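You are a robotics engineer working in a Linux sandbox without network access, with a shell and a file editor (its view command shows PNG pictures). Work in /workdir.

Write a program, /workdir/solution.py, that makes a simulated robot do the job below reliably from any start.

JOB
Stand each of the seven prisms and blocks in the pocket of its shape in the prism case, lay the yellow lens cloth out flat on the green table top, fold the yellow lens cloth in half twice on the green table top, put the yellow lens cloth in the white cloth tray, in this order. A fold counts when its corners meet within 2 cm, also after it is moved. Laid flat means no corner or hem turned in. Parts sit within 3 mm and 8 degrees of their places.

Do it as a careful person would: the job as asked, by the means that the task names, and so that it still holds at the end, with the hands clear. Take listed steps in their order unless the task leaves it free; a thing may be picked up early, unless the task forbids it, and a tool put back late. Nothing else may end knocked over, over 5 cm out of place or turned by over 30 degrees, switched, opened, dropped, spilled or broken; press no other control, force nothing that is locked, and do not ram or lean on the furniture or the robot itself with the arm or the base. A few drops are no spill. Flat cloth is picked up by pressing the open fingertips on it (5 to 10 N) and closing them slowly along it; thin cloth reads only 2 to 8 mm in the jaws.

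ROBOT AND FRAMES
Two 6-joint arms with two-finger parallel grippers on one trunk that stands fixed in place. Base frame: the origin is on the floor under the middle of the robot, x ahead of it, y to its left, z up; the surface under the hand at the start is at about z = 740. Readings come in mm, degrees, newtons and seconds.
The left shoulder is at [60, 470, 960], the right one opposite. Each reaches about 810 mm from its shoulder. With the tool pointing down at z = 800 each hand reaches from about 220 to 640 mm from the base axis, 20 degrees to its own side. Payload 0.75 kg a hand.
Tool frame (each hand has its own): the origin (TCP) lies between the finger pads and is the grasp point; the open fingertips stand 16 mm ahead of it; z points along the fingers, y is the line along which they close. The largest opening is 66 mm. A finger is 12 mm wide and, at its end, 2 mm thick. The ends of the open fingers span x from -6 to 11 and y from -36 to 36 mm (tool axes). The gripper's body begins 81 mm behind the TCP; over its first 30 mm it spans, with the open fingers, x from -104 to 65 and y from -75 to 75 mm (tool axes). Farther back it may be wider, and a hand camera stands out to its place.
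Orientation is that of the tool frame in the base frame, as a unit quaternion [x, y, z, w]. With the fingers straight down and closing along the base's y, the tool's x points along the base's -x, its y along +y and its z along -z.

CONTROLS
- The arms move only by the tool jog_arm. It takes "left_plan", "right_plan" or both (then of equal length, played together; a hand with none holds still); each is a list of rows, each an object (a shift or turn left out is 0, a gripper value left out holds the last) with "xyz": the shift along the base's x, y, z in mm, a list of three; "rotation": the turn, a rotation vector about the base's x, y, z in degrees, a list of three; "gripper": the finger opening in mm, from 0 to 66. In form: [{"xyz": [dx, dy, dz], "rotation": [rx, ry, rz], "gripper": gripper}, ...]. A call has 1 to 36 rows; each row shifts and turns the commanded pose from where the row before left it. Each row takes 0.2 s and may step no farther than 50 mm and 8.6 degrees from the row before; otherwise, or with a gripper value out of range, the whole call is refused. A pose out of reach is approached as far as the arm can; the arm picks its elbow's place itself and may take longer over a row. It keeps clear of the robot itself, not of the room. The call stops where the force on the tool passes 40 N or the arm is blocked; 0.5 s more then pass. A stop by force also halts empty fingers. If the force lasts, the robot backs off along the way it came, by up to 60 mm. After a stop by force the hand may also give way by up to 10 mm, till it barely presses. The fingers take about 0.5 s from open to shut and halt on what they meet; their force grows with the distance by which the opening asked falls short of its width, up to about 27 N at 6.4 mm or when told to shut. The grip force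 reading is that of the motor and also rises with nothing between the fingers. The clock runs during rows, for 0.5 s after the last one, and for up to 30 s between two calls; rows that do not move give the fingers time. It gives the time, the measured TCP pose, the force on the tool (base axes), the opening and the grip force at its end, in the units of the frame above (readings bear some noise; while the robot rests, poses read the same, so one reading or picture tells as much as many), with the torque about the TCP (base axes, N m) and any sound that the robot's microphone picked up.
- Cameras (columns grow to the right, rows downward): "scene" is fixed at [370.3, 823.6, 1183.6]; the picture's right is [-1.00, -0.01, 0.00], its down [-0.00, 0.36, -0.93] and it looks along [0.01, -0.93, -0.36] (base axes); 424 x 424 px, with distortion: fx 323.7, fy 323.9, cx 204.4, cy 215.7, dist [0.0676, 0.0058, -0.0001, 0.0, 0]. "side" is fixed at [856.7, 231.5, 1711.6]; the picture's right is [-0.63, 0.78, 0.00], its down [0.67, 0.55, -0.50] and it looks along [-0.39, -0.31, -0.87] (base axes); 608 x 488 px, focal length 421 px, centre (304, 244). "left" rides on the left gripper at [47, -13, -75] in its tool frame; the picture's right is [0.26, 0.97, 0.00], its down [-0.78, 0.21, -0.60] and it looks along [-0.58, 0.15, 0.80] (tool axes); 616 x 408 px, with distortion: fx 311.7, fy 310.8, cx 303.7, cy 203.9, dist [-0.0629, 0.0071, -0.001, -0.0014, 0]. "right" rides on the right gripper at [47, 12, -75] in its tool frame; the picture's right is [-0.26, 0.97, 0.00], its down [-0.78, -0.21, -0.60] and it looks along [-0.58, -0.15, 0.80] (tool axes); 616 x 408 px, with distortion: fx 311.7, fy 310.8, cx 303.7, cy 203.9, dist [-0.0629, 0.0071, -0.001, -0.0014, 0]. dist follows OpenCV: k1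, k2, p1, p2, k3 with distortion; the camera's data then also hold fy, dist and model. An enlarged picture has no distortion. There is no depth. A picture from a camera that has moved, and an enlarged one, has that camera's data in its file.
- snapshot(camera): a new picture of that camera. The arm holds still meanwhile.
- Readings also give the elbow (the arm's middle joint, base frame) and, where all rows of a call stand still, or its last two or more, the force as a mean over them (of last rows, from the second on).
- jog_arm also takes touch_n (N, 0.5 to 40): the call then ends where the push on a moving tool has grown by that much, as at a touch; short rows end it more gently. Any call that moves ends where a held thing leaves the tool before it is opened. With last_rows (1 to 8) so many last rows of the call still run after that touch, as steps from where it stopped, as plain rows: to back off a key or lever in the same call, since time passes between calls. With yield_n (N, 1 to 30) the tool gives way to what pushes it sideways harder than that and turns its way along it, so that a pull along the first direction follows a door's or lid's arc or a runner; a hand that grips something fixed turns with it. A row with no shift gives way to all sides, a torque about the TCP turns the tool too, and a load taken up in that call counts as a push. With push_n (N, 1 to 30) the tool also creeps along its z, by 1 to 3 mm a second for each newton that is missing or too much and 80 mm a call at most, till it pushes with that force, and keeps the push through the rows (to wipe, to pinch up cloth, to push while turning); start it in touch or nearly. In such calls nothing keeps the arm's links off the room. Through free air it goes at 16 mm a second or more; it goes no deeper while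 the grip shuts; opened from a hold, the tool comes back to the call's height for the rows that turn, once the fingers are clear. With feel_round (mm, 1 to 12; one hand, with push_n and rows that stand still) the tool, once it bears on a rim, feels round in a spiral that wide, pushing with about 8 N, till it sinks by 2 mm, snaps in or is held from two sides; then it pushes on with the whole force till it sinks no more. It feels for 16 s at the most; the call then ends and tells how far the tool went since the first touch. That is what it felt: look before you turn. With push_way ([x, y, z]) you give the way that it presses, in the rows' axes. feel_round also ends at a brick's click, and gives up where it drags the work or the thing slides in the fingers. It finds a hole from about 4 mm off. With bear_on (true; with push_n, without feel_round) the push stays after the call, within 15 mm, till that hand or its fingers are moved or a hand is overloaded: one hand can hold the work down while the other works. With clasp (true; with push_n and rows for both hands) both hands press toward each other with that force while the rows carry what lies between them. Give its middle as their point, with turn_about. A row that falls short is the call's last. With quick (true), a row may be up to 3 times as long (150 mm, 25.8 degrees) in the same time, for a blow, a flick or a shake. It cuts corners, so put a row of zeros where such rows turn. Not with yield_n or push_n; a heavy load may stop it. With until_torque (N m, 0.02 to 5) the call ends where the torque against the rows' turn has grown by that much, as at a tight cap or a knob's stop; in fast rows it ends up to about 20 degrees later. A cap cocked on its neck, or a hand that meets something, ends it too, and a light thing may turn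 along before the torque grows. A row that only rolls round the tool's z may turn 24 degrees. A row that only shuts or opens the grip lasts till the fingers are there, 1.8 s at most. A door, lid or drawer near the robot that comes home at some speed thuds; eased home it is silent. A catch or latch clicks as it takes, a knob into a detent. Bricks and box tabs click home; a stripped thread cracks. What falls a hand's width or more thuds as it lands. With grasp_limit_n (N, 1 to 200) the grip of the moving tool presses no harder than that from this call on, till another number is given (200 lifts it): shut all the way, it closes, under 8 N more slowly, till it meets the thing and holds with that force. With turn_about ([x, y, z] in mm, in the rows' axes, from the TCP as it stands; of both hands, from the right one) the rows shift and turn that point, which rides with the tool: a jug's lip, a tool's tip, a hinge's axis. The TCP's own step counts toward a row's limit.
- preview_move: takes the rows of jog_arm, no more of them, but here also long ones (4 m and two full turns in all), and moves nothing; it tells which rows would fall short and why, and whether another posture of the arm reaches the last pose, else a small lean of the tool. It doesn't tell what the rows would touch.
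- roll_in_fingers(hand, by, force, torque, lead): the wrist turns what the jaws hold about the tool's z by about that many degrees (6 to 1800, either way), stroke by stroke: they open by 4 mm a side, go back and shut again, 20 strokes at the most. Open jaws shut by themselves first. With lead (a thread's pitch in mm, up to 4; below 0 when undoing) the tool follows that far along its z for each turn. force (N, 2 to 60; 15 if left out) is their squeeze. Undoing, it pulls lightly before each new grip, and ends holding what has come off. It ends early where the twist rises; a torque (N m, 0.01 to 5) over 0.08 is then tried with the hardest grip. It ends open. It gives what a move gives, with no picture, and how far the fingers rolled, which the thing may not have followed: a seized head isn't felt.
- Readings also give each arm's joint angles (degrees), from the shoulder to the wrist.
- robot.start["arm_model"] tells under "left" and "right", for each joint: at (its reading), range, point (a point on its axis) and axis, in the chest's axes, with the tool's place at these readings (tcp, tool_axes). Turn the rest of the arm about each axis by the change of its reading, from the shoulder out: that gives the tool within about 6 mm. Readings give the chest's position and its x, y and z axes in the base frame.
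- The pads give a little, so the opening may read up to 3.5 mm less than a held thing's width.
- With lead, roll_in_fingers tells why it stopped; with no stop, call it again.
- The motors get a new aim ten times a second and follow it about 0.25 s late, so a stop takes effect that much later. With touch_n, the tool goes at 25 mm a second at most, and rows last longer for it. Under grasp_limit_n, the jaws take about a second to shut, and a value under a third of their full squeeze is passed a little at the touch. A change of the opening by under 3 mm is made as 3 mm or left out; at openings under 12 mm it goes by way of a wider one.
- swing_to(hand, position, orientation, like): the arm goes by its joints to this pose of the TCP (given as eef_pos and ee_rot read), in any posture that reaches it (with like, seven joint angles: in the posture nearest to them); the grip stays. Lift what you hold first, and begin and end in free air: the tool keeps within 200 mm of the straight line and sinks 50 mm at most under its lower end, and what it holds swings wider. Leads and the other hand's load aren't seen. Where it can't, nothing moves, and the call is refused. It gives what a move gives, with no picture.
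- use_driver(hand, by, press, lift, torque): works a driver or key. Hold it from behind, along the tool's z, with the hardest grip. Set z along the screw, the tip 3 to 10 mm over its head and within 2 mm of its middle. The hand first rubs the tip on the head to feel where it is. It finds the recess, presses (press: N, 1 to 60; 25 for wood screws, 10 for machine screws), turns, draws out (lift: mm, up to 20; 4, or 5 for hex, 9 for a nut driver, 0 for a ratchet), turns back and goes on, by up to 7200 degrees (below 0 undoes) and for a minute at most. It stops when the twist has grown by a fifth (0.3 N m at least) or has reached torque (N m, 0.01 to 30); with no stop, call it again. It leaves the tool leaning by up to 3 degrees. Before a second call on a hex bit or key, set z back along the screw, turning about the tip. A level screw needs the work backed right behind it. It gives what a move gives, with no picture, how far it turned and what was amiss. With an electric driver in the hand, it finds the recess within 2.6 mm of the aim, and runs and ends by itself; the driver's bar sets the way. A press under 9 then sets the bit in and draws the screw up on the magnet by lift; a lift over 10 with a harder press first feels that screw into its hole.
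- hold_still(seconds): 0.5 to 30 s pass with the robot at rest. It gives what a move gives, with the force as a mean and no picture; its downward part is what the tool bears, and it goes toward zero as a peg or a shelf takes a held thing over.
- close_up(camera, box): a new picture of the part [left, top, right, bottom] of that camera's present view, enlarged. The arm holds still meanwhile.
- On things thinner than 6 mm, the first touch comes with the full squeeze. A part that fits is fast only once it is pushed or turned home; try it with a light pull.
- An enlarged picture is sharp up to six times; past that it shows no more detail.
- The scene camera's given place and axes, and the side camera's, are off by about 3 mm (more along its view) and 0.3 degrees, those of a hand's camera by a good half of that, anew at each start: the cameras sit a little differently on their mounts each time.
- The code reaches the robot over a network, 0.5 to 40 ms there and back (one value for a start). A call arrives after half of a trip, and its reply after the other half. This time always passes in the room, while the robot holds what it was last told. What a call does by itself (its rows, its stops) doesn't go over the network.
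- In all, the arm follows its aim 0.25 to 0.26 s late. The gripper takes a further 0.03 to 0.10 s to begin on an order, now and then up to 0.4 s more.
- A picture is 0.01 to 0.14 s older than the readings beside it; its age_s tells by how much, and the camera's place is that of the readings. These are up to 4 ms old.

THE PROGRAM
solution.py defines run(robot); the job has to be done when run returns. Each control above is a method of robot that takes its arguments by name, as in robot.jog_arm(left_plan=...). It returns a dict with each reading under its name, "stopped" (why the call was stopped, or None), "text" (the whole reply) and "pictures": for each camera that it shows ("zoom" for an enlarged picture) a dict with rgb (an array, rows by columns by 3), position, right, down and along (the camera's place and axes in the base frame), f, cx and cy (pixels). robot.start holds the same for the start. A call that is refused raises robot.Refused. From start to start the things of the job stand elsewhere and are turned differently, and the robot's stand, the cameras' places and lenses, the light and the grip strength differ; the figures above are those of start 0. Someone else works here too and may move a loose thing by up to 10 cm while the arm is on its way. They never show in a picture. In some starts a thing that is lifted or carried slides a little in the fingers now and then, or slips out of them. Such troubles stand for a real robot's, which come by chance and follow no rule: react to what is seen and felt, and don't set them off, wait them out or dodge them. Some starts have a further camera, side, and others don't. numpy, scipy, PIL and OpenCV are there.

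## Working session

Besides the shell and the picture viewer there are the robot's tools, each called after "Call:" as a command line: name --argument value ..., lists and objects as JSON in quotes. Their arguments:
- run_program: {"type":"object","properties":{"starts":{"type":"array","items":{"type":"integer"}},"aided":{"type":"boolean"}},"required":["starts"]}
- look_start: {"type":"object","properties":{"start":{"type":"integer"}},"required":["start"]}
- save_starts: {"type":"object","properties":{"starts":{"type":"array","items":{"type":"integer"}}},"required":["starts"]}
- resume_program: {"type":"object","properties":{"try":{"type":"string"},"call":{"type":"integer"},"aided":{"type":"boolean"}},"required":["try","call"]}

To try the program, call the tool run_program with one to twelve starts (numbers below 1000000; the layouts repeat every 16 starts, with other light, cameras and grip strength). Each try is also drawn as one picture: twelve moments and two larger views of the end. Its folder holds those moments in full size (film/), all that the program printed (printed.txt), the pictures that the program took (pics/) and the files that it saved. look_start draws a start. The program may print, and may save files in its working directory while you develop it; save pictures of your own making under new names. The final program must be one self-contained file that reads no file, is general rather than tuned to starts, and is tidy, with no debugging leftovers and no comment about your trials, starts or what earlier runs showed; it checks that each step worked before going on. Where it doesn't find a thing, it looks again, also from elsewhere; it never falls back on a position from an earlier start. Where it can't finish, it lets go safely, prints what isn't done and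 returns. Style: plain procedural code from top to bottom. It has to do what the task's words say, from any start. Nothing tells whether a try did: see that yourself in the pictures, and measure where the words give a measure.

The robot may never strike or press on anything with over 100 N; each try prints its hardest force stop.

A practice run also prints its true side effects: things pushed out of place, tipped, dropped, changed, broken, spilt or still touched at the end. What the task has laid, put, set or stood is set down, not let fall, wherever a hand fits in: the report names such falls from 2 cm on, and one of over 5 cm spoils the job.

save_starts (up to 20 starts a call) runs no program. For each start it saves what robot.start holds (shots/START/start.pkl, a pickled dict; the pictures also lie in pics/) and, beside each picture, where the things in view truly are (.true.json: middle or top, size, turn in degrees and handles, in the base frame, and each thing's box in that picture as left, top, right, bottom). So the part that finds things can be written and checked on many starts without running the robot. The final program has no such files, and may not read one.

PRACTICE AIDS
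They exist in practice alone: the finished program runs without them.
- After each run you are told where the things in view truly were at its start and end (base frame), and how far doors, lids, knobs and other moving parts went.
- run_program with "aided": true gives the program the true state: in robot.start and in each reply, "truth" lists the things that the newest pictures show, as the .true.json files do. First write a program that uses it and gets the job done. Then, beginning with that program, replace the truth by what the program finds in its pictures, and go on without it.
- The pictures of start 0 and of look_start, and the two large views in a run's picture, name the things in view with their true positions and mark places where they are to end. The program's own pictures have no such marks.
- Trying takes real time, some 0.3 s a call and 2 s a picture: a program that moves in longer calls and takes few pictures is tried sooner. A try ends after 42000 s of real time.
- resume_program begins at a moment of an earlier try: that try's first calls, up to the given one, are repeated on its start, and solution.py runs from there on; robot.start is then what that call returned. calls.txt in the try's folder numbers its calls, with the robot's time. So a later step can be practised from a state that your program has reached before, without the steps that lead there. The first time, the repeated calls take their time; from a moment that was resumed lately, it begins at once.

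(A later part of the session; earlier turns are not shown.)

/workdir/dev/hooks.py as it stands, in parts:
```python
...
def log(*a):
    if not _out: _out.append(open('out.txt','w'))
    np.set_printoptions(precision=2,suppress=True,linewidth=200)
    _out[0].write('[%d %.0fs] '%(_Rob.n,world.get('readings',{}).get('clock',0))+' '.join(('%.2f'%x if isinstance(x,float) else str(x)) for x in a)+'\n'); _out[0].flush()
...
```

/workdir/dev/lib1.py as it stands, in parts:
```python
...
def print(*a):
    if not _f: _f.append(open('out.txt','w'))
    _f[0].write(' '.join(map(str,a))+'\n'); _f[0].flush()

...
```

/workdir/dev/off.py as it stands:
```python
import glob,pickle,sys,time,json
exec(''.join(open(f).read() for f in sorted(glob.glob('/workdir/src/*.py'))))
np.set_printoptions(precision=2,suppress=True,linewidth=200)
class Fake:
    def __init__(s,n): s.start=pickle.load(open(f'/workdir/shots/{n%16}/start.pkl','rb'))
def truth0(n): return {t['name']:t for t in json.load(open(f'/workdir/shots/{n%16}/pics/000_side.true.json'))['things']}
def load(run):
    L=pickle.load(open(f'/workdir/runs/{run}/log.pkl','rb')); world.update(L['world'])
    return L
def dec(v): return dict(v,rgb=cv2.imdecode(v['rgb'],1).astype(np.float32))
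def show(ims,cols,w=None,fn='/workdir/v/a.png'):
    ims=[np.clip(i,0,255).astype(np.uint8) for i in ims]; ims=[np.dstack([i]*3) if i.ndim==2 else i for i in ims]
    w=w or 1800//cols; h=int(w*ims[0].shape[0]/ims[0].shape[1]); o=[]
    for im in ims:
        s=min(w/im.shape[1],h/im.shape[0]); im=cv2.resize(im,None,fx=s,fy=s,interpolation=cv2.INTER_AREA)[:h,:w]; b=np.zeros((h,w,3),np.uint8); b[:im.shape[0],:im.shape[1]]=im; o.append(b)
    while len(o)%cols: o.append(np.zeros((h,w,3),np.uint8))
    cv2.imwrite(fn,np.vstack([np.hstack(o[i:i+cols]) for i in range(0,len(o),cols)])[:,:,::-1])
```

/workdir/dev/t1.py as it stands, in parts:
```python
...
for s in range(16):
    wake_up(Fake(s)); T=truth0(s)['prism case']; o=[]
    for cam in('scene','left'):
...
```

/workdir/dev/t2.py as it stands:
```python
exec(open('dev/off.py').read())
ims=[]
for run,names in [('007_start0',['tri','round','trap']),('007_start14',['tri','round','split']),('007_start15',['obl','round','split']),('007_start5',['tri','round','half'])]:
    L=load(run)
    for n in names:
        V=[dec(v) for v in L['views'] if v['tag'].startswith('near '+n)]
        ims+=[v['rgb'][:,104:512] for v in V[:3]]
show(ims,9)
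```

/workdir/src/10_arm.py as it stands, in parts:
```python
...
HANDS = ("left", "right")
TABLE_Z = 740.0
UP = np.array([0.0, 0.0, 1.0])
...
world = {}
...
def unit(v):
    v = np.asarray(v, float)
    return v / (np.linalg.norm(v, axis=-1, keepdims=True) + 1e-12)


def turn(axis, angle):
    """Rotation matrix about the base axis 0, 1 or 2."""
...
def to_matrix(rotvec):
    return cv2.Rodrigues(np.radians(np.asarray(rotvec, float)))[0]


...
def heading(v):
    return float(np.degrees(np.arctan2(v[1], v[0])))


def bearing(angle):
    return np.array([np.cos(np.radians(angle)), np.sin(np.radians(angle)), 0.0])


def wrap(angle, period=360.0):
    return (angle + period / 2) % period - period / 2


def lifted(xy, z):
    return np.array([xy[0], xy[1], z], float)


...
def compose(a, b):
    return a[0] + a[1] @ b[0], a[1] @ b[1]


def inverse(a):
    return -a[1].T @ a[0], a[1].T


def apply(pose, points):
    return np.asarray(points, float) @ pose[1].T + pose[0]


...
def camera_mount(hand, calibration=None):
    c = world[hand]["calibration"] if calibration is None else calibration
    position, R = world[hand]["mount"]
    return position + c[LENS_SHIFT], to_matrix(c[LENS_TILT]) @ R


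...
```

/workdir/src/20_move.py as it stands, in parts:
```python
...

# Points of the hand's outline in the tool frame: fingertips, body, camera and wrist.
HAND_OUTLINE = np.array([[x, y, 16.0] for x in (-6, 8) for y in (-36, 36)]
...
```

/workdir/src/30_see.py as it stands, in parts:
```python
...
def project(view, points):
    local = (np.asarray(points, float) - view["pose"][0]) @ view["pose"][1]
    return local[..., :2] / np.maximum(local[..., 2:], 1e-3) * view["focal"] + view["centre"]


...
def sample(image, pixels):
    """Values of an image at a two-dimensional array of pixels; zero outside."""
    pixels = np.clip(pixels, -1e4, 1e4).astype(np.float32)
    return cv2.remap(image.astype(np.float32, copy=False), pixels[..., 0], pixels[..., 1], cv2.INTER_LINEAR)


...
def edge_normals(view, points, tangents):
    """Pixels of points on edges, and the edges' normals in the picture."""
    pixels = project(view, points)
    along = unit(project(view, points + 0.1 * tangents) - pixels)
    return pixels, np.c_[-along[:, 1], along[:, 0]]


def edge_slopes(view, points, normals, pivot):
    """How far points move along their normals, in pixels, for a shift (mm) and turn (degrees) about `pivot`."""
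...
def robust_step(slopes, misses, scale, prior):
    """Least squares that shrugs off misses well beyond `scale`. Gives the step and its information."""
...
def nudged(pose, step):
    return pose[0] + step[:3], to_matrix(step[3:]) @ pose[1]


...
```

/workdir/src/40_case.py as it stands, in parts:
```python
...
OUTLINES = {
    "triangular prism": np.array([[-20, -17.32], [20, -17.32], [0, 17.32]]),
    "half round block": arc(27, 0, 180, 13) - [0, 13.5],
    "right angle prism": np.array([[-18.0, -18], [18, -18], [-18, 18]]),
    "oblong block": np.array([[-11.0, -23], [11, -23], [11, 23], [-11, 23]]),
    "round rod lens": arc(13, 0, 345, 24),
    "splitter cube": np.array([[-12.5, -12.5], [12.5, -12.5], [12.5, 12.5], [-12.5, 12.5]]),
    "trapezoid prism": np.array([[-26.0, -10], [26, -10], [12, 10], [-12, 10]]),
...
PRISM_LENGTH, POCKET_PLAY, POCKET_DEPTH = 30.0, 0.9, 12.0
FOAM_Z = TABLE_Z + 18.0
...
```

View /workdir/v/a.png

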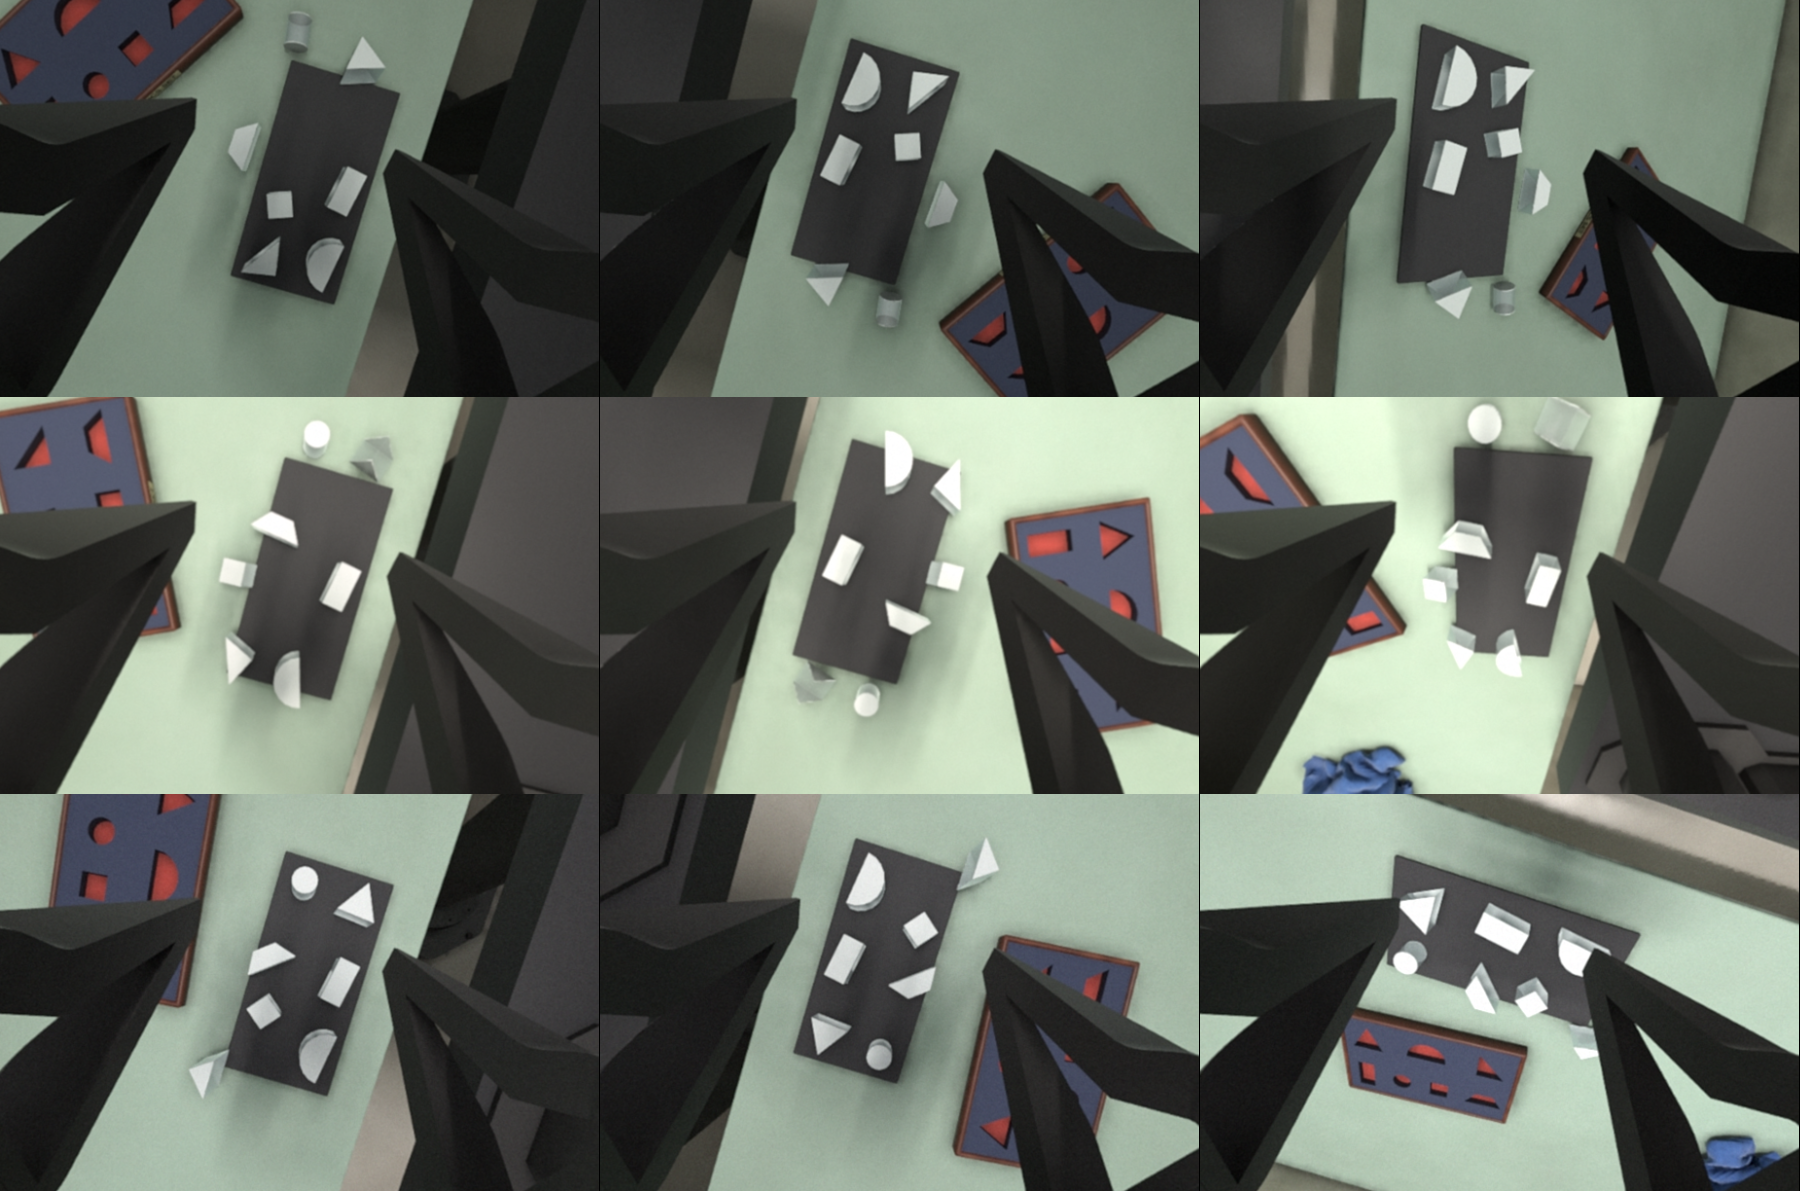

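```bash
cd /workdir && sed -i "s/v\['tag'\].startswith/str(v['tag']).startswith/" dev/t2.py && python3 dev/t2.py
```

```text
(no output)
```

View /workdir/v/a.png

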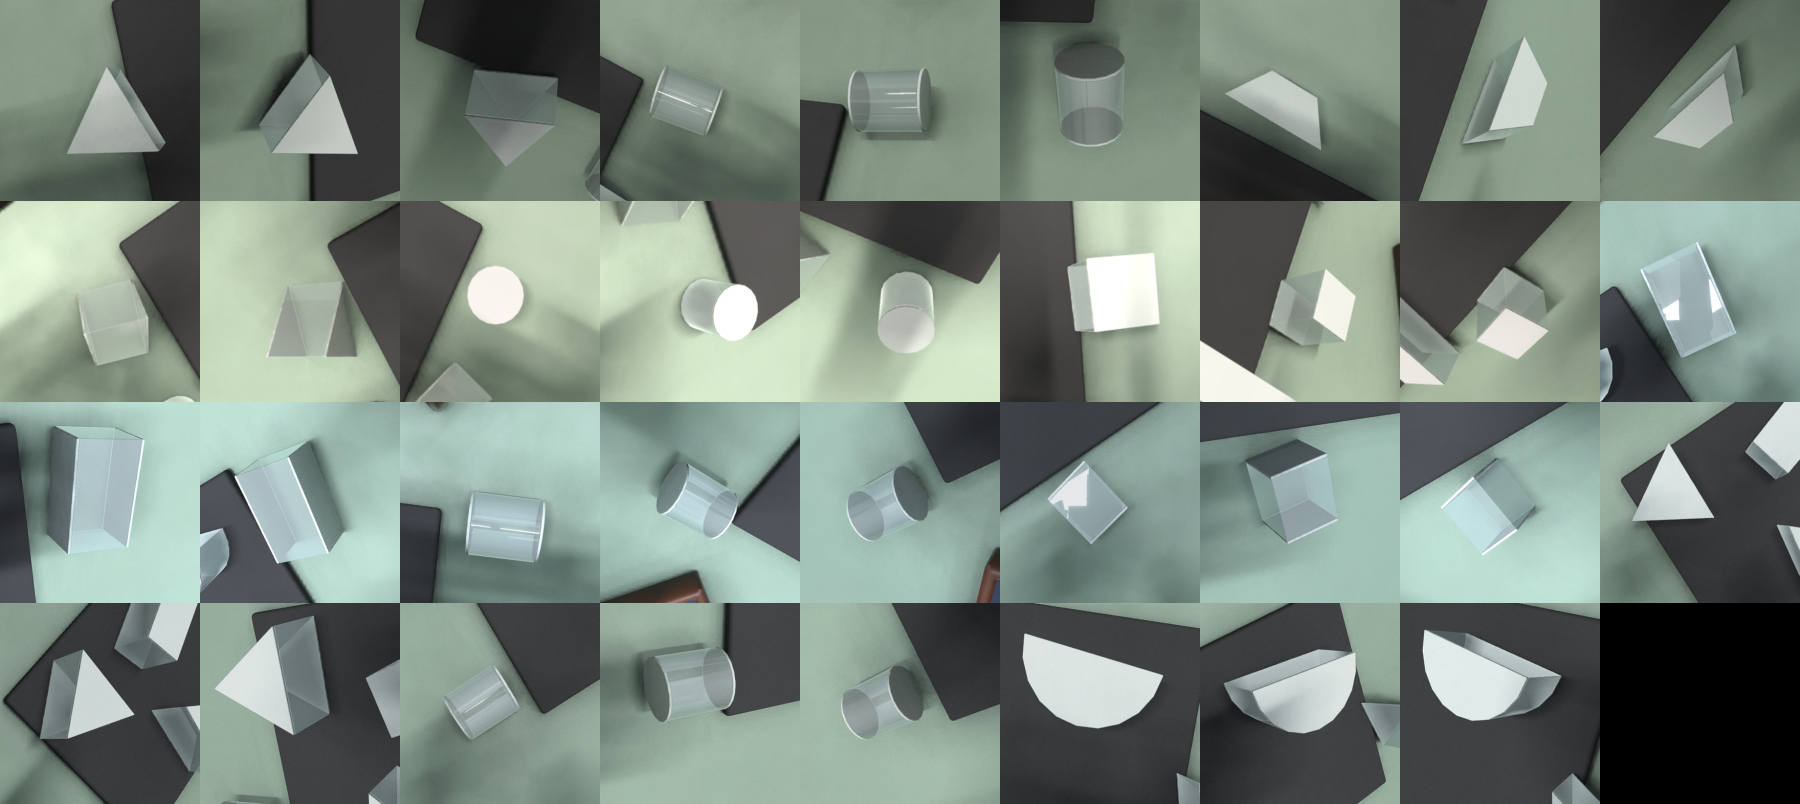

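```bash
cd /workdir && cat > dev/t2.py <<'E'
exec(open('dev/off.py').read())
ims=[]
def glass(rgb):
    s=cv2.GaussianBlur(rgb,(0,0),1.2)+4
    r,g,b=np.moveaxis(s,-1,0)
    green=np.log(g*g/(r*b))/2
    t=(green>0.06)&(g>60)
    gt=np.median(green[t]); lt=np.median(g[t])
    return np.dstack([np.clip(1-green/gt,0,1)*255,np.clip(g/lt,0,1)*255*0,np.clip(g/lt,0,1)*255])
for run,names in [('007_start0',['tri','round','trap']),('007_start14',['tri','round','split']),('007_start15',['obl','round','split']),('007_start5',['tri','round','half'])]:
    L=load(run)
    for n in names:
        V=[dec(v) for v in L['views'] if str(v['tag']).startswith('near '+n)]
        ims+=[glass(v['rgb'])[:,104:512,0] for v in V[:3]]
show(ims,9)
E
python3 dev/t2.py
```

```text
(no output)
```

View /workdir/v/a.png

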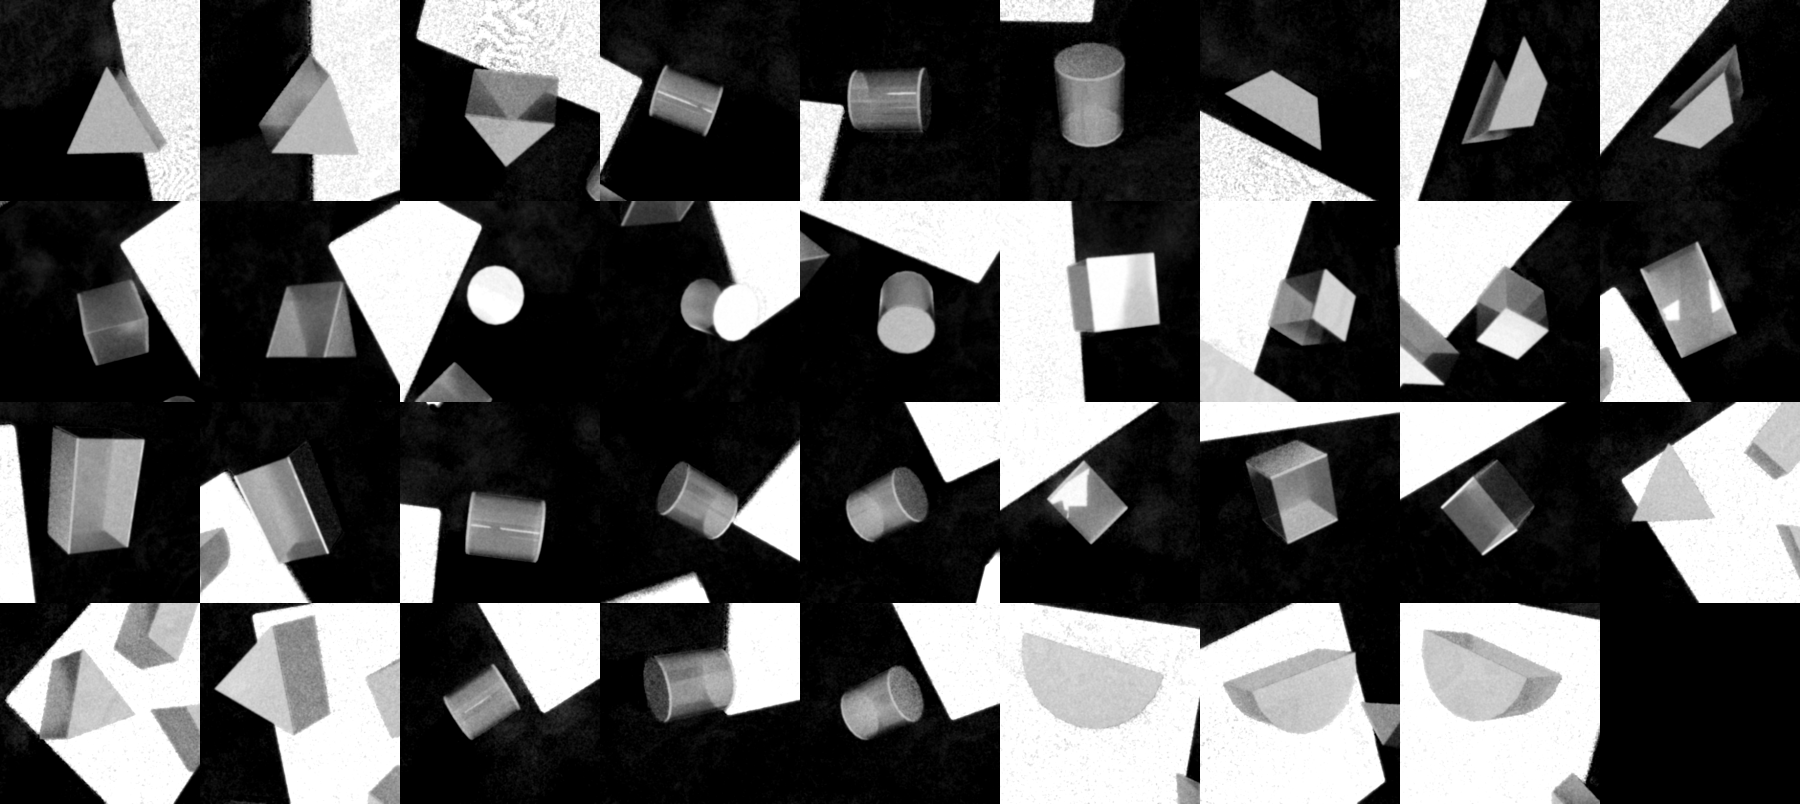

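```bash
cd /workdir && cat > dev/t3.py <<'E'
exec(open('dev/off.py').read())
ims=[]
L=load('007_start8'); V=[dec(v) for v in L['views'] if v['tag']=='survey']
FINGER=np.array([[x,y,16.0] for x in (-6,6) for y in (0,3)]+[[x,y,-40.0] for x in (-11,11) for y in (0,20)]+[[x,y,-72.0] for x in (-14,14) for y in (0,30)])
def draw(v,op):
    im=np.clip((v['rgb']/255)**.5*255,0,255).astype(np.uint8); im=cv2.resize(im,None,fx=1.45,fy=1.45)
    t=compose(v['pose'],inverse(camera_mount('left')))
    for s in (1,-1):
        px=project(v,apply(t,(FINGER+[0,op/2,0])*[1,s,1]))*1.45
        cv2.polylines(im,[cv2.convexHull(px.astype(np.int32))],True,(255,0,0),1)
        for p in px: cv2.circle(im,tuple(p.astype(int)),2,(255,255,0),-1)
    return im
ims=[draw(V[0],66),draw(V[6],66)]
show(ims,2)
print(world['left']['calibration'])
E
python3 dev/t3.py; ls runs/006_start1/pics | head -50
```

```text
[ 0.66  0.18 -0.15 -0.75 -1.16  0.18  0.   -0.   -0.04  0.04 -0.06 -0.   -0.07 -0.16  0.05 -0.06 -0.09 -0.06  1.91  0.82 -2.1  -0.01 -0.17 -0.01]
000_left.json
000_left.png
000_right.json
000_right.png
000_scene.json
000_scene.png
000_side.json
000_side.png
```

View /workdir/v/a.png

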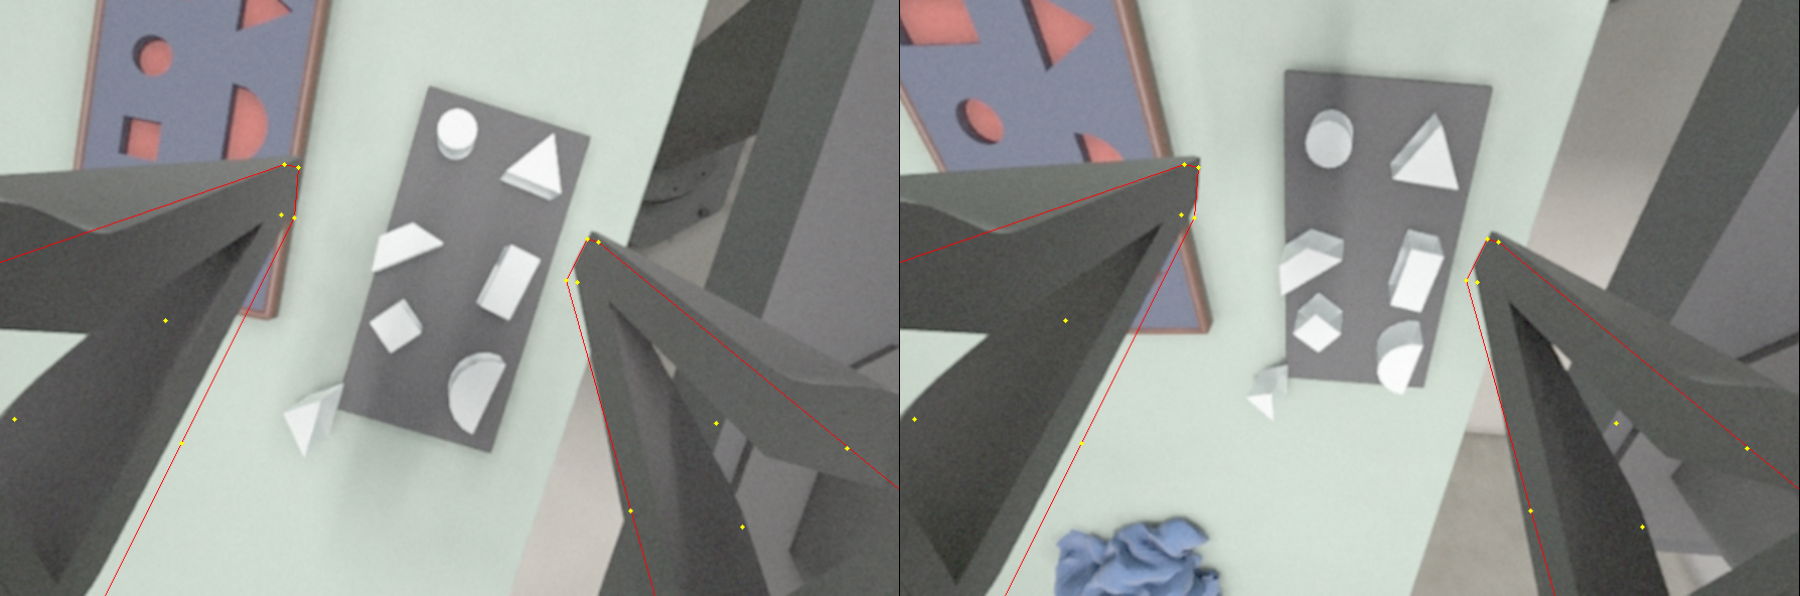

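```bash
cd /workdir && cat > src/50_prisms.py <<'E'


# ---------------------------------------------------------------- seeing the prisms

def corners_of(name):
    return np.array([lifted(xy, z * PRISM_LENGTH / 2) for z in (-1, 1) for xy in OUTLINES[name]])


def side_normals(name):
    edges = unit(np.roll(OUTLINES[name], -1, axis=0) - OUTLINES[name])
    return np.c_[edges[:, 1], -edges[:, 0], np.zeros(len(edges))]


def centroid(name):
    moments = cv2.moments(OUTLINES[name].astype(np.float32))
    return np.array([moments["m10"], moments["m01"], 0.0]) / moments["m00"]


def wire_frame(name, spacing):
    """Points on a prism's edges, with their tangents and the normals of the two faces that meet there."""
    outline, sides, rows = OUTLINES[name], side_normals(name), []
    for k, (a, b) in enumerate(zip(outline, np.roll(outline, -1, axis=0))):
        count = max(1, round(np.linalg.norm(b - a) / spacing))
        for t, end in itertools.product((np.arange(count) + 0.5) / count, (-1, 1)):
            rows.append([lifted(a + t * (b - a), end * PRISM_LENGTH / 2), unit(lifted(b - a, 0)), sides[k], end * UP])
        count = round(PRISM_LENGTH / spacing)
        for t in (np.arange(count) + 0.5) / count - 0.5:
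            rows.append([lifted(a, t * PRISM_LENGTH), UP, sides[k], sides[k - 1]])
    return np.array(rows).transpose(1, 0, 2)


def edges_in_sight(frame, eye):
    """Weights of a wire frame's points as seen from `eye` (one or many): 1 on the outline, less on a crease."""
    points, _, first, second = frame
    facing = [eye @ normal.T > (points * normal).sum(axis=1) for normal in (first, second)]
    return (facing[0] != facing[1]) + 0.6 * (facing[0] & facing[1] & ((first * second).sum(axis=1) < 0.8))


def finger_mask(view):
    mask = np.zeros(view["rgb"].shape[:2], np.uint8)
    if view["camera"] in HANDS:
        hand = compose(view["pose"], inverse(camera_mount(view["camera"])))
        for side in (-1, 1):
            pixels = project(view, apply(hand, (FINGER + [0, view["opening"] / 2, 0]) * [1, side, 1]))
            cv2.fillConvexPoly(mask, cv2.convexHull(pixels.clip(-2e4, 2e4).astype(np.int32)), 1)
    return mask > 0


def patch_of(view, centre, scale=0.3, half=48.0):
    """The surroundings of a point at `scale` mm a pixel, with the colour gradients that edges are sought in."""
    size = int(2 * half / scale)
    zoom = ((centre - view["pose"][0]) @ view["pose"][1][:, 2]) / scale / view["focal"]
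    warp = np.c_[np.eye(2) * zoom, size / 2 - zoom * project(view, centre)]
    rgb = cv2.GaussianBlur(view["rgb"], (0, 0), max(0.9 / zoom, 0.6))
    rgb = cv2.warpAffine(rgb, warp, (size, size), flags=cv2.INTER_CUBIC, borderMode=cv2.BORDER_REPLICATE)
    patch = dict(view, rgb=rgb, focal=view["focal"] * zoom, centre=warp @ np.r_[view["centre"], 1.0], scale=scale)
    patch["clear"] = cv2.warpAffine(np.ones(view["rgb"].shape[:2], np.float32), warp, (size, size)) * ~finger_mask(patch)
    colour = rgb @ np.float32([[0.33, -1.0, -0.7], [0.34, 2.0, 0.0], [0.33, -1.0, 0.7]])
    gx, gy = cv2.Scharr(colour, -1, 1, 0), cv2.Scharr(colour, -1, 0, 1)
    floor = 3.0 * np.median((gx * gx + gy * gy).sum(axis=2)) ** 0.5 + 8.0
    patch["bias"] = np.dstack([(gx * gx - gy * gy).sum(axis=2), (2 * gx * gy).sum(axis=2)]) / floor ** 2
    return patch


def edge_strength(patch, pixels, normals):
    """How strong an edge with these normals is at rows of pixels; 1 is just clear of the noise."""
    doubled = np.c_[normals[:, 0] ** 2 - normals[:, 1] ** 2, 2 * normals[:, 0] * normals[:, 1]]
    bias = sample(patch["bias"], pixels)
    return np.sqrt(np.maximum(3 * (bias * doubled[:, None]).sum(axis=2) - 2 * np.linalg.norm(bias, axis=2), 0))


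def track_prism(patches, name, pose, reach=4.0, prior=(0.05, 0.01), above=None):
    """Fit a prism to the edges in some patches, searching up to `reach` mm from `pose`; edges below
    the height `above` are hidden. Gives its pose and the share of its edges that the pictures bear out."""
    frame = wire_frame(name, 2.0)
    spans = np.r_[np.geomspace(reach, 0.8, 2 + int(2.5 * np.log2(reach / 0.8))), 0.8]
    for span in spans:
        slopes, misses, found, expected = [], [], [], 1e-9
        points, tangents = apply(pose, frame[0]), frame[1] @ pose[1].T
        for patch in patches:
            weight = edges_in_sight(frame, apply(inverse(pose), patch["pose"][0]))
            pixels, normals = edge_normals(patch, points, tangents)
            weight *= sample(patch["clear"], pixels[None])[0] > 0.99
            weight *= np.linalg.norm(np.cross(tangents, unit(points - patch["pose"][0])), axis=1)
            use = (weight > 0.15) & (points[:, 2] > (-np.inf if above is None else above))
            if not use.any():
                continue
            offsets = np.arange(-span, span + 1e-6, span / 12) / patch["scale"]
            strength = edge_strength(patch, pixels[use, None] + offsets[:, None] * normals[use, None], normals[use])
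            miss, height = nearest_peak(strength, offsets, 0.7 * span / patch["scale"])
            trust = np.clip(height, 0, 1) * weight[use]
            slopes.append(edge_slopes(patch, points[use], normals[use], pose[0]) * patch["scale"] * trust[:, None])
            misses.append(np.c_[miss * patch["scale"] * trust, miss * patch["scale"]])
            found.append(trust)
            expected += weight[use].sum()
        if not slopes:
            return pose, 0.0
        slopes, misses, found = np.concatenate(slopes), np.concatenate(misses), np.concatenate(found)
        step, _ = robust_step(slopes, misses[:, 0], span / 3.0, np.diag(np.repeat(prior, 3)))
        pose = nudged(pose, step)
    return pose, float((found * np.exp(-(misses[:, 1] / 0.6) ** 2)).sum() / expected)


def nearest_peak(strength, offsets, width):
    """For each row of edge strengths: the offset and height of the peak that is both clear and near."""
    left, middle, right = strength[:, :-2], strength[:, 1:-1], strength[:, 2:]
    merit = np.log1p(middle) * (middle >= left) * (middle > right) * np.exp(-(offsets[1:-1] / width) ** 2 / 2)
    at = np.arange(len(strength)), merit.argmax(axis=1)
    shift = (right[at] - left[at]) / (2 * np.maximum(2 * middle[at] - left[at] - right[at], 1e-6))
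    return offsets[1:-1][at[1]] + shift.clip(-1, 1) * (offsets[1] - offsets[0]), middle[at] * (merit[at] > 0)


def ways_to_rest(name):
    """Orientations that a loose prism may have: upright, leaning on a step, or lying on a side."""
    period = {"triangular prism": 120, "oblong block": 180, "splitter cube": 90, "round rod lens": 1}.get(name, 360)
    leans = [np.eye(3)] + [to_matrix(16.0 * bearing(a)) for a in range(0, 360, 45)]
    ways = [lean @ turn(2, yaw) for lean in leans for yaw in range(0, period, 10)]
    downs = {round(heading(n)) % period: n for n in side_normals(name)}.values()
    if name == "half round block":
        downs = [bearing(90), bearing(-90)]
    return np.array(ways + [turn(2, yaw) @ np.array([UP, np.cross(UP, down), -down])
                            for down in downs for yaw in range(0, 360, 10)])


def closeness_maps(patch):
    """For eight directions of an edge's normal: how close each pixel is to such an edge."""
    bias = patch["bias"]
    strength = np.linalg.norm(bias, axis=2)
    crest = (strength > 1.0) & (strength > 0.3 * cv2.dilate(strength, np.ones((5, 5))))
    angle = np.degrees(np.arctan2(bias[..., 1], bias[..., 0])) / 2
    maps = []
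    for k in range(8):
        edges = (crest & (np.abs(wrap(angle - 22.5 * k, 180.0)) < 18.0)).astype(np.uint8)
        _, labels, stats, _ = cv2.connectedComponentsWithStats(edges)
        edges &= stats[labels, cv2.CC_STAT_AREA] >= 8
        distance = cv2.distanceTransform(1 - edges, cv2.DIST_L2, 3) * patch["scale"]
        maps.append(np.where(patch["clear"] > 0.99, np.exp(-(distance / 2.2) ** 2), 0.4))
    return np.array(maps, np.float32)


def identify(views, spot, names, floor=TABLE_Z):
    """Which of the named prisms rests near `spot`, and how. Gives (share of edges seen, name, pose)."""
    patches = [patch_of(view, spot) for view in views]
    maps = [closeness_maps(patch) for patch in patches]
    shifts = np.array(list(itertools.product(np.arange(-6, 7, 3.0), np.arange(-6, 7, 3.0), (0.5, 3.0, 5.5))))
    guesses = []
    for name in names:
        frame, ways = wire_frame(name, 6.0), ways_to_rest(name)
        origins = spot - ways @ centroid(name)
        origins[:, 2] = floor - (ways @ corners_of(name).T)[:, 2].min(axis=1)
        points = origins[:, None] + frame[0] @ ways.transpose(0, 2, 1)
        tangents = frame[1] @ ways.transpose(0, 2, 1)
        total, weights = 0.0, 0.0
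        for patch, closeness in zip(patches, maps):
            size = closeness.shape[1]
            weight = edges_in_sight(frame, np.einsum("wji,wj->wi", ways, patch["pose"][0] - origins))
            pixels = project(patch, points)
            along = project(patch, points + tangents) - pixels
            layer = np.round(np.degrees(np.arctan2(along[..., 0], -along[..., 1])) / 22.5).astype(int) % 8
            cells = (layer * size + pixels[..., 1].round().astype(int)) * size + pixels[..., 0].round().astype(int)
            moves = (project(patch, spot + shifts) - project(patch, spot)).round().astype(int) @ [1, size]
            total += np.array([(closeness.take(cells + m, mode="clip") * weight).sum(axis=1) for m in moves]).T
            weights += weight.sum(axis=1, keepdims=True)
        score = total / weights
        for _ in range(3):
            way, shift = np.unravel_index(score.argmax(), score.shape)
            guesses.append((score.max(), name, (origins[way] + shifts[shift], ways[way])))
            score[(ways * ways[way]).sum(axis=(1, 2)) > 2.8] = 0.0
    guesses.sort(key=lambda guess: -guess[0])
    fits = [(name, *track_prism(patches, name, pose, 4.5)) for _, name, pose in guesses[:8]]
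    name, pose, share = max(fits, key=lambda fit: fit[2])
    world["debug"] = guesses, fits
    return share, name, pose
E
python3 - <<'E'
s=open('/workdir/src/20_move.py').read()
s=s.replace('''# Points of the hand's outline''','''# Corners of a finger in the tool frame; y counts outward from its pad.
FINGER = np.array([[x, y, 16.5] for x in (-7.5, 6.5) for y in (-0.5, 3.5)]
                  + [[x, y, -40.0] for x in (-24, 11) for y in (-0.5, 22)]
                  + [[x, y, -66.0] for x in (-24, 13) for y in (-0.5, 30)])
# Points of the hand's outline''')
open('/workdir/src/20_move.py','w').write(s)
E
cat >> dev/off.py <<'E'
def draw_prism(im,view,name,pose,col=(255,0,0)):
    fr=wire_frame(name,1.5); w=edges_in_sight(fr,apply(inverse(pose),view['pose'][0]))
    for p in project(view,apply(pose,fr[0][w>0])): cv2.circle(im,(int(p[0]*8),int(p[1]*8)),6,col,-1,cv2.LINE_AA,3)
    return im
def u8(v): return np.ascontiguousarray(np.clip(v['rgb'],0,255).astype(np.uint8))
E
cat > dev/t4.py <<'E'
exec(open('dev/off.py').read())
ims=[]; rng=np.random.default_rng(0)
for run in sys.argv[1:]:
    L=load(run)
    for n in OUTLINES:
        V=[dec(v) for v in L['views'] if v['tag']=='near '+n]
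        # spot: truth mapped to calibrated frame via the case
        tc=V[0]['truth']['prism case']; T=compose(world['case'],inverse((lifted(tc['centre'],FOAM_Z),turn(2,tc['yaw']))))
        tr=V[0]['truth'][n]; spot=apply(T,tr['centre'])
        t=time.time(); sh,name,pose=identify(V,spot,list(OUTLINES)); g,f=world['debug']
        other=max([x[2] for x in f if x[0]!=name]+[0])
        print(run,n,'OK' if name==n else 'BAD '+name,'%.2f other %.2f'%(sh,other),'coarse %.2f'%g[0][0],g[0][1]==n,(pose[0]-spot).round(1),'tilt %.1f'%np.degrees(np.arccos(pose[1][2,2])),tr.get('tilt'),'low %.1f'%apply(pose,corners_of(name))[:,2].min(),'%.1fs'%(time.time()-t))
        if name!=n or sh<0.7:
            for v in V: p=patch_of(v,spot); ims.append(draw_prism(u8(p),p,name,pose))
if ims: show(ims[:36],9)
E
python3 dev/t4.py 007_start0 007_start14 007_start15 007_start5 007_start8 007_start13
```

```text
007_start0 triangular prism OK 0.77 other 0.39 coarse 0.64 True [3.4 3.7 1.7] tilt 13.4 13 low 741.1 0.4s
007_start0 half round block OK 0.89 other 0.47 coarse 0.87 True [2.8 3.3 1.2] tilt 1.3 0 low 746.5 0.3s
007_start0 right angle prism OK 0.85 other 0.44 coarse 0.75 True [1.9 3.5 1.3] tilt 1.0 0 low 746.8 0.3s
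007_start0 oblong block OK 0.89 other 0.52 coarse 0.93 True [2.5 3.7 1.4] tilt 0.7 0 low 747.2 0.3s
007_start0 round rod lens OK 0.80 other 0.56 coarse 0.83 True [2.1 4.9 0.8] tilt 88.9 90 low 740.5 0.3s
007_start0 splitter cube OK 0.88 other 0.38 coarse 0.90 True [2.4 4.1 1.1] tilt 1.0 0 low 746.7 0.3s
007_start0 trapezoid prism OK 0.83 other 0.48 coarse 0.78 True [2.2 3.6 1.2] tilt 0.4 0 low 741.0 0.3s
007_start14 triangular prism OK 0.87 other 0.55 coarse 0.71 True [ 4.3  3.7 -0.5] tilt 90.0 90 low 739.7 0.2s
007_start14 half round block OK 0.87 other 0.51 coarse 0.87 True [1.4 4.7 1.2] tilt 0.7 0 low 746.9 0.3s
007_start14 right angle prism OK 0.90 other 0.51 coarse 0.86 True [2.1 4.6 1.2] tilt 0.8 0 low 746.9 0.4s
007_start14 oblong block OK 0.90 other 0.51 coarse 0.93 True [2.8 3.6 0.2] tilt 1.2 0 low 745.6 0.2s
007_start14 round rod lens OK 0.89 other 0.37 coarse 0.84 True [4.3 4.4 1. ] tilt 0.9 0 low 740.8 0.3s
007_start14 splitter cube OK 0.84 other 0.42 coarse 0.90 True [2.7 5.2 0.6] tilt 16.6 17 low 740.6 0.3s
007_start14 trapezoid prism OK 0.87 other 0.48 coarse 0.88 True [3.2 4.4 1.1] tilt 0.7 0 low 746.9 0.3s
007_start15 triangular prism OK 0.75 other 0.46 coarse 0.43 False [-10.5 -14.    2.1] tilt 0.5 0 low 748.0 0.3s
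007_start15 half round block OK 0.78 other 0.40 coarse 0.79 True [-2.9 -6.   0.8] tilt 2.0 0 low 745.8 0.3s
007_start15 right angle prism OK 0.83 other 0.43 coarse 0.47 True [-3.5 -5.8  1.1] tilt 1.5 0 low 746.5 0.3s
007_start15 oblong block OK 0.81 other 0.58 coarse 0.93 True [-2.7 -5.7 -0.2] tilt 88.9 90 low 739.4 0.4s
007_start15 round rod lens OK 0.78 other 0.54 coarse 0.80 True [-4.4 -6.4  0.4] tilt 89.0 90 low 740.2 0.3s
007_start15 splitter cube OK 0.82 other 0.51 coarse 0.91 True [-2.9 -6.9  0.6] tilt 89.5 90 low 739.9 0.3s
007_start15 trapezoid prism OK 0.70 other 0.40 coarse 0.88 True [-4.4 -5.5  2. ] tilt 1.6 0 low 747.8 0.4s
007_start5 triangular prism OK 0.87 other 0.43 coarse 0.70 True [-10.6  -4.6   1.2] tilt 1.1 0 low 746.8 0.3s
007_start5 half round block OK 0.88 other 0.48 coarse 0.92 True [-0.6 -5.1  0.8] tilt 0.6 0 low 746.5 0.3s
007_start5 right angle prism OK 0.88 other 0.51 coarse 0.73 True [ 0.1 -4.3  1. ] tilt 9.3 10 low 740.8 0.4s
007_start5 oblong block OK 0.87 other 0.48 coarse 0.89 True [-0.5 -4.8  1. ] tilt 0.9 0 low 746.6 0.3s
007_start5 round rod lens OK 0.83 other 0.50 coarse 0.90 True [-0.7 -4.9  0.8] tilt 90.8 90 low 740.6 0.3s
007_start5 splitter cube OK 0.85 other 0.39 coarse 0.90 True [-0.3 -5.3  0.7] tilt 15.3 16 low 740.8 0.3s
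007_start5 trapezoid prism OK 0.87 other 0.49 coarse 0.82 True [-0.8 -5.   1.3] tilt 0.9 0 low 746.9 0.4s
007_start8 triangular prism OK 0.81 other 0.45 coarse 0.82 True [-7.5  4.1  1. ] tilt 0.4 0 low 746.9 0.3s
007_start8 half round block OK 0.75 other 0.42 coarse 0.83 True [0.7 3.3 0.8] tilt 1.1 0 low 746.2 0.3s
007_start8 right angle prism OK 0.83 other 0.56 coarse 0.70 True [-0.6  4.4  0.7] tilt 21.5 22 low 740.1 0.3s
007_start8 oblong block OK 0.85 other 0.47 coarse 0.83 True [1.7 3.7 1. ] tilt 0.3 0 low 746.9 0.3s
007_start8 round rod lens OK 0.89 other 0.39 coarse 0.90 True [2.2 3.8 1.2] tilt 0.2 0 low 747.1 0.3s
007_start8 splitter cube OK 0.83 other 0.44 coarse 0.84 True [0.8 4.  1.4] tilt 0.3 0 low 747.3 0.3s
007_start8 trapezoid prism OK 0.82 other 0.50 coarse 0.80 True [1.7 4.3 1.2] tilt 0.7 0 low 747.0 0.3s
007_start13 triangular prism OK 0.77 other 0.42 coarse 0.71 True [-12.2  -2.1   1. ] tilt 1.7 0 low 746.5 0.3s
007_start13 half round block OK 0.70 other 0.38 coarse 0.81 True [ 0.  -3.   1.5] tilt 1.7 0 low 746.7 0.3s
007_start13 right angle prism OK 0.70 other 0.43 coarse 0.64 True [ 0.3 -3.   2.4] tilt 1.6 0 low 747.9 0.3s
007_start13 oblong block OK 0.70 other 0.47 coarse 0.75 True [-1.9 -2.5  2. ] tilt 1.3 0 low 747.5 0.3s
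007_start13 round rod lens OK 0.69 other 0.40 coarse 0.93 True [-3.4 -4.1  0.8] tilt 12.5 15 low 741.3 0.3s
007_start13 splitter cube OK 0.68 other 0.40 coarse 0.82 True [-0.8 -3.   2.5] tilt 1.1 0 low 748.2 0.3s
007_start13 trapezoid prism OK 0.80 other 0.50 coarse 0.86 True [-2.4 -3.4  1.4] tilt 1.9 0 low 747.1 0.3s<string>:810: RuntimeWarning: overflow encountered in square
```

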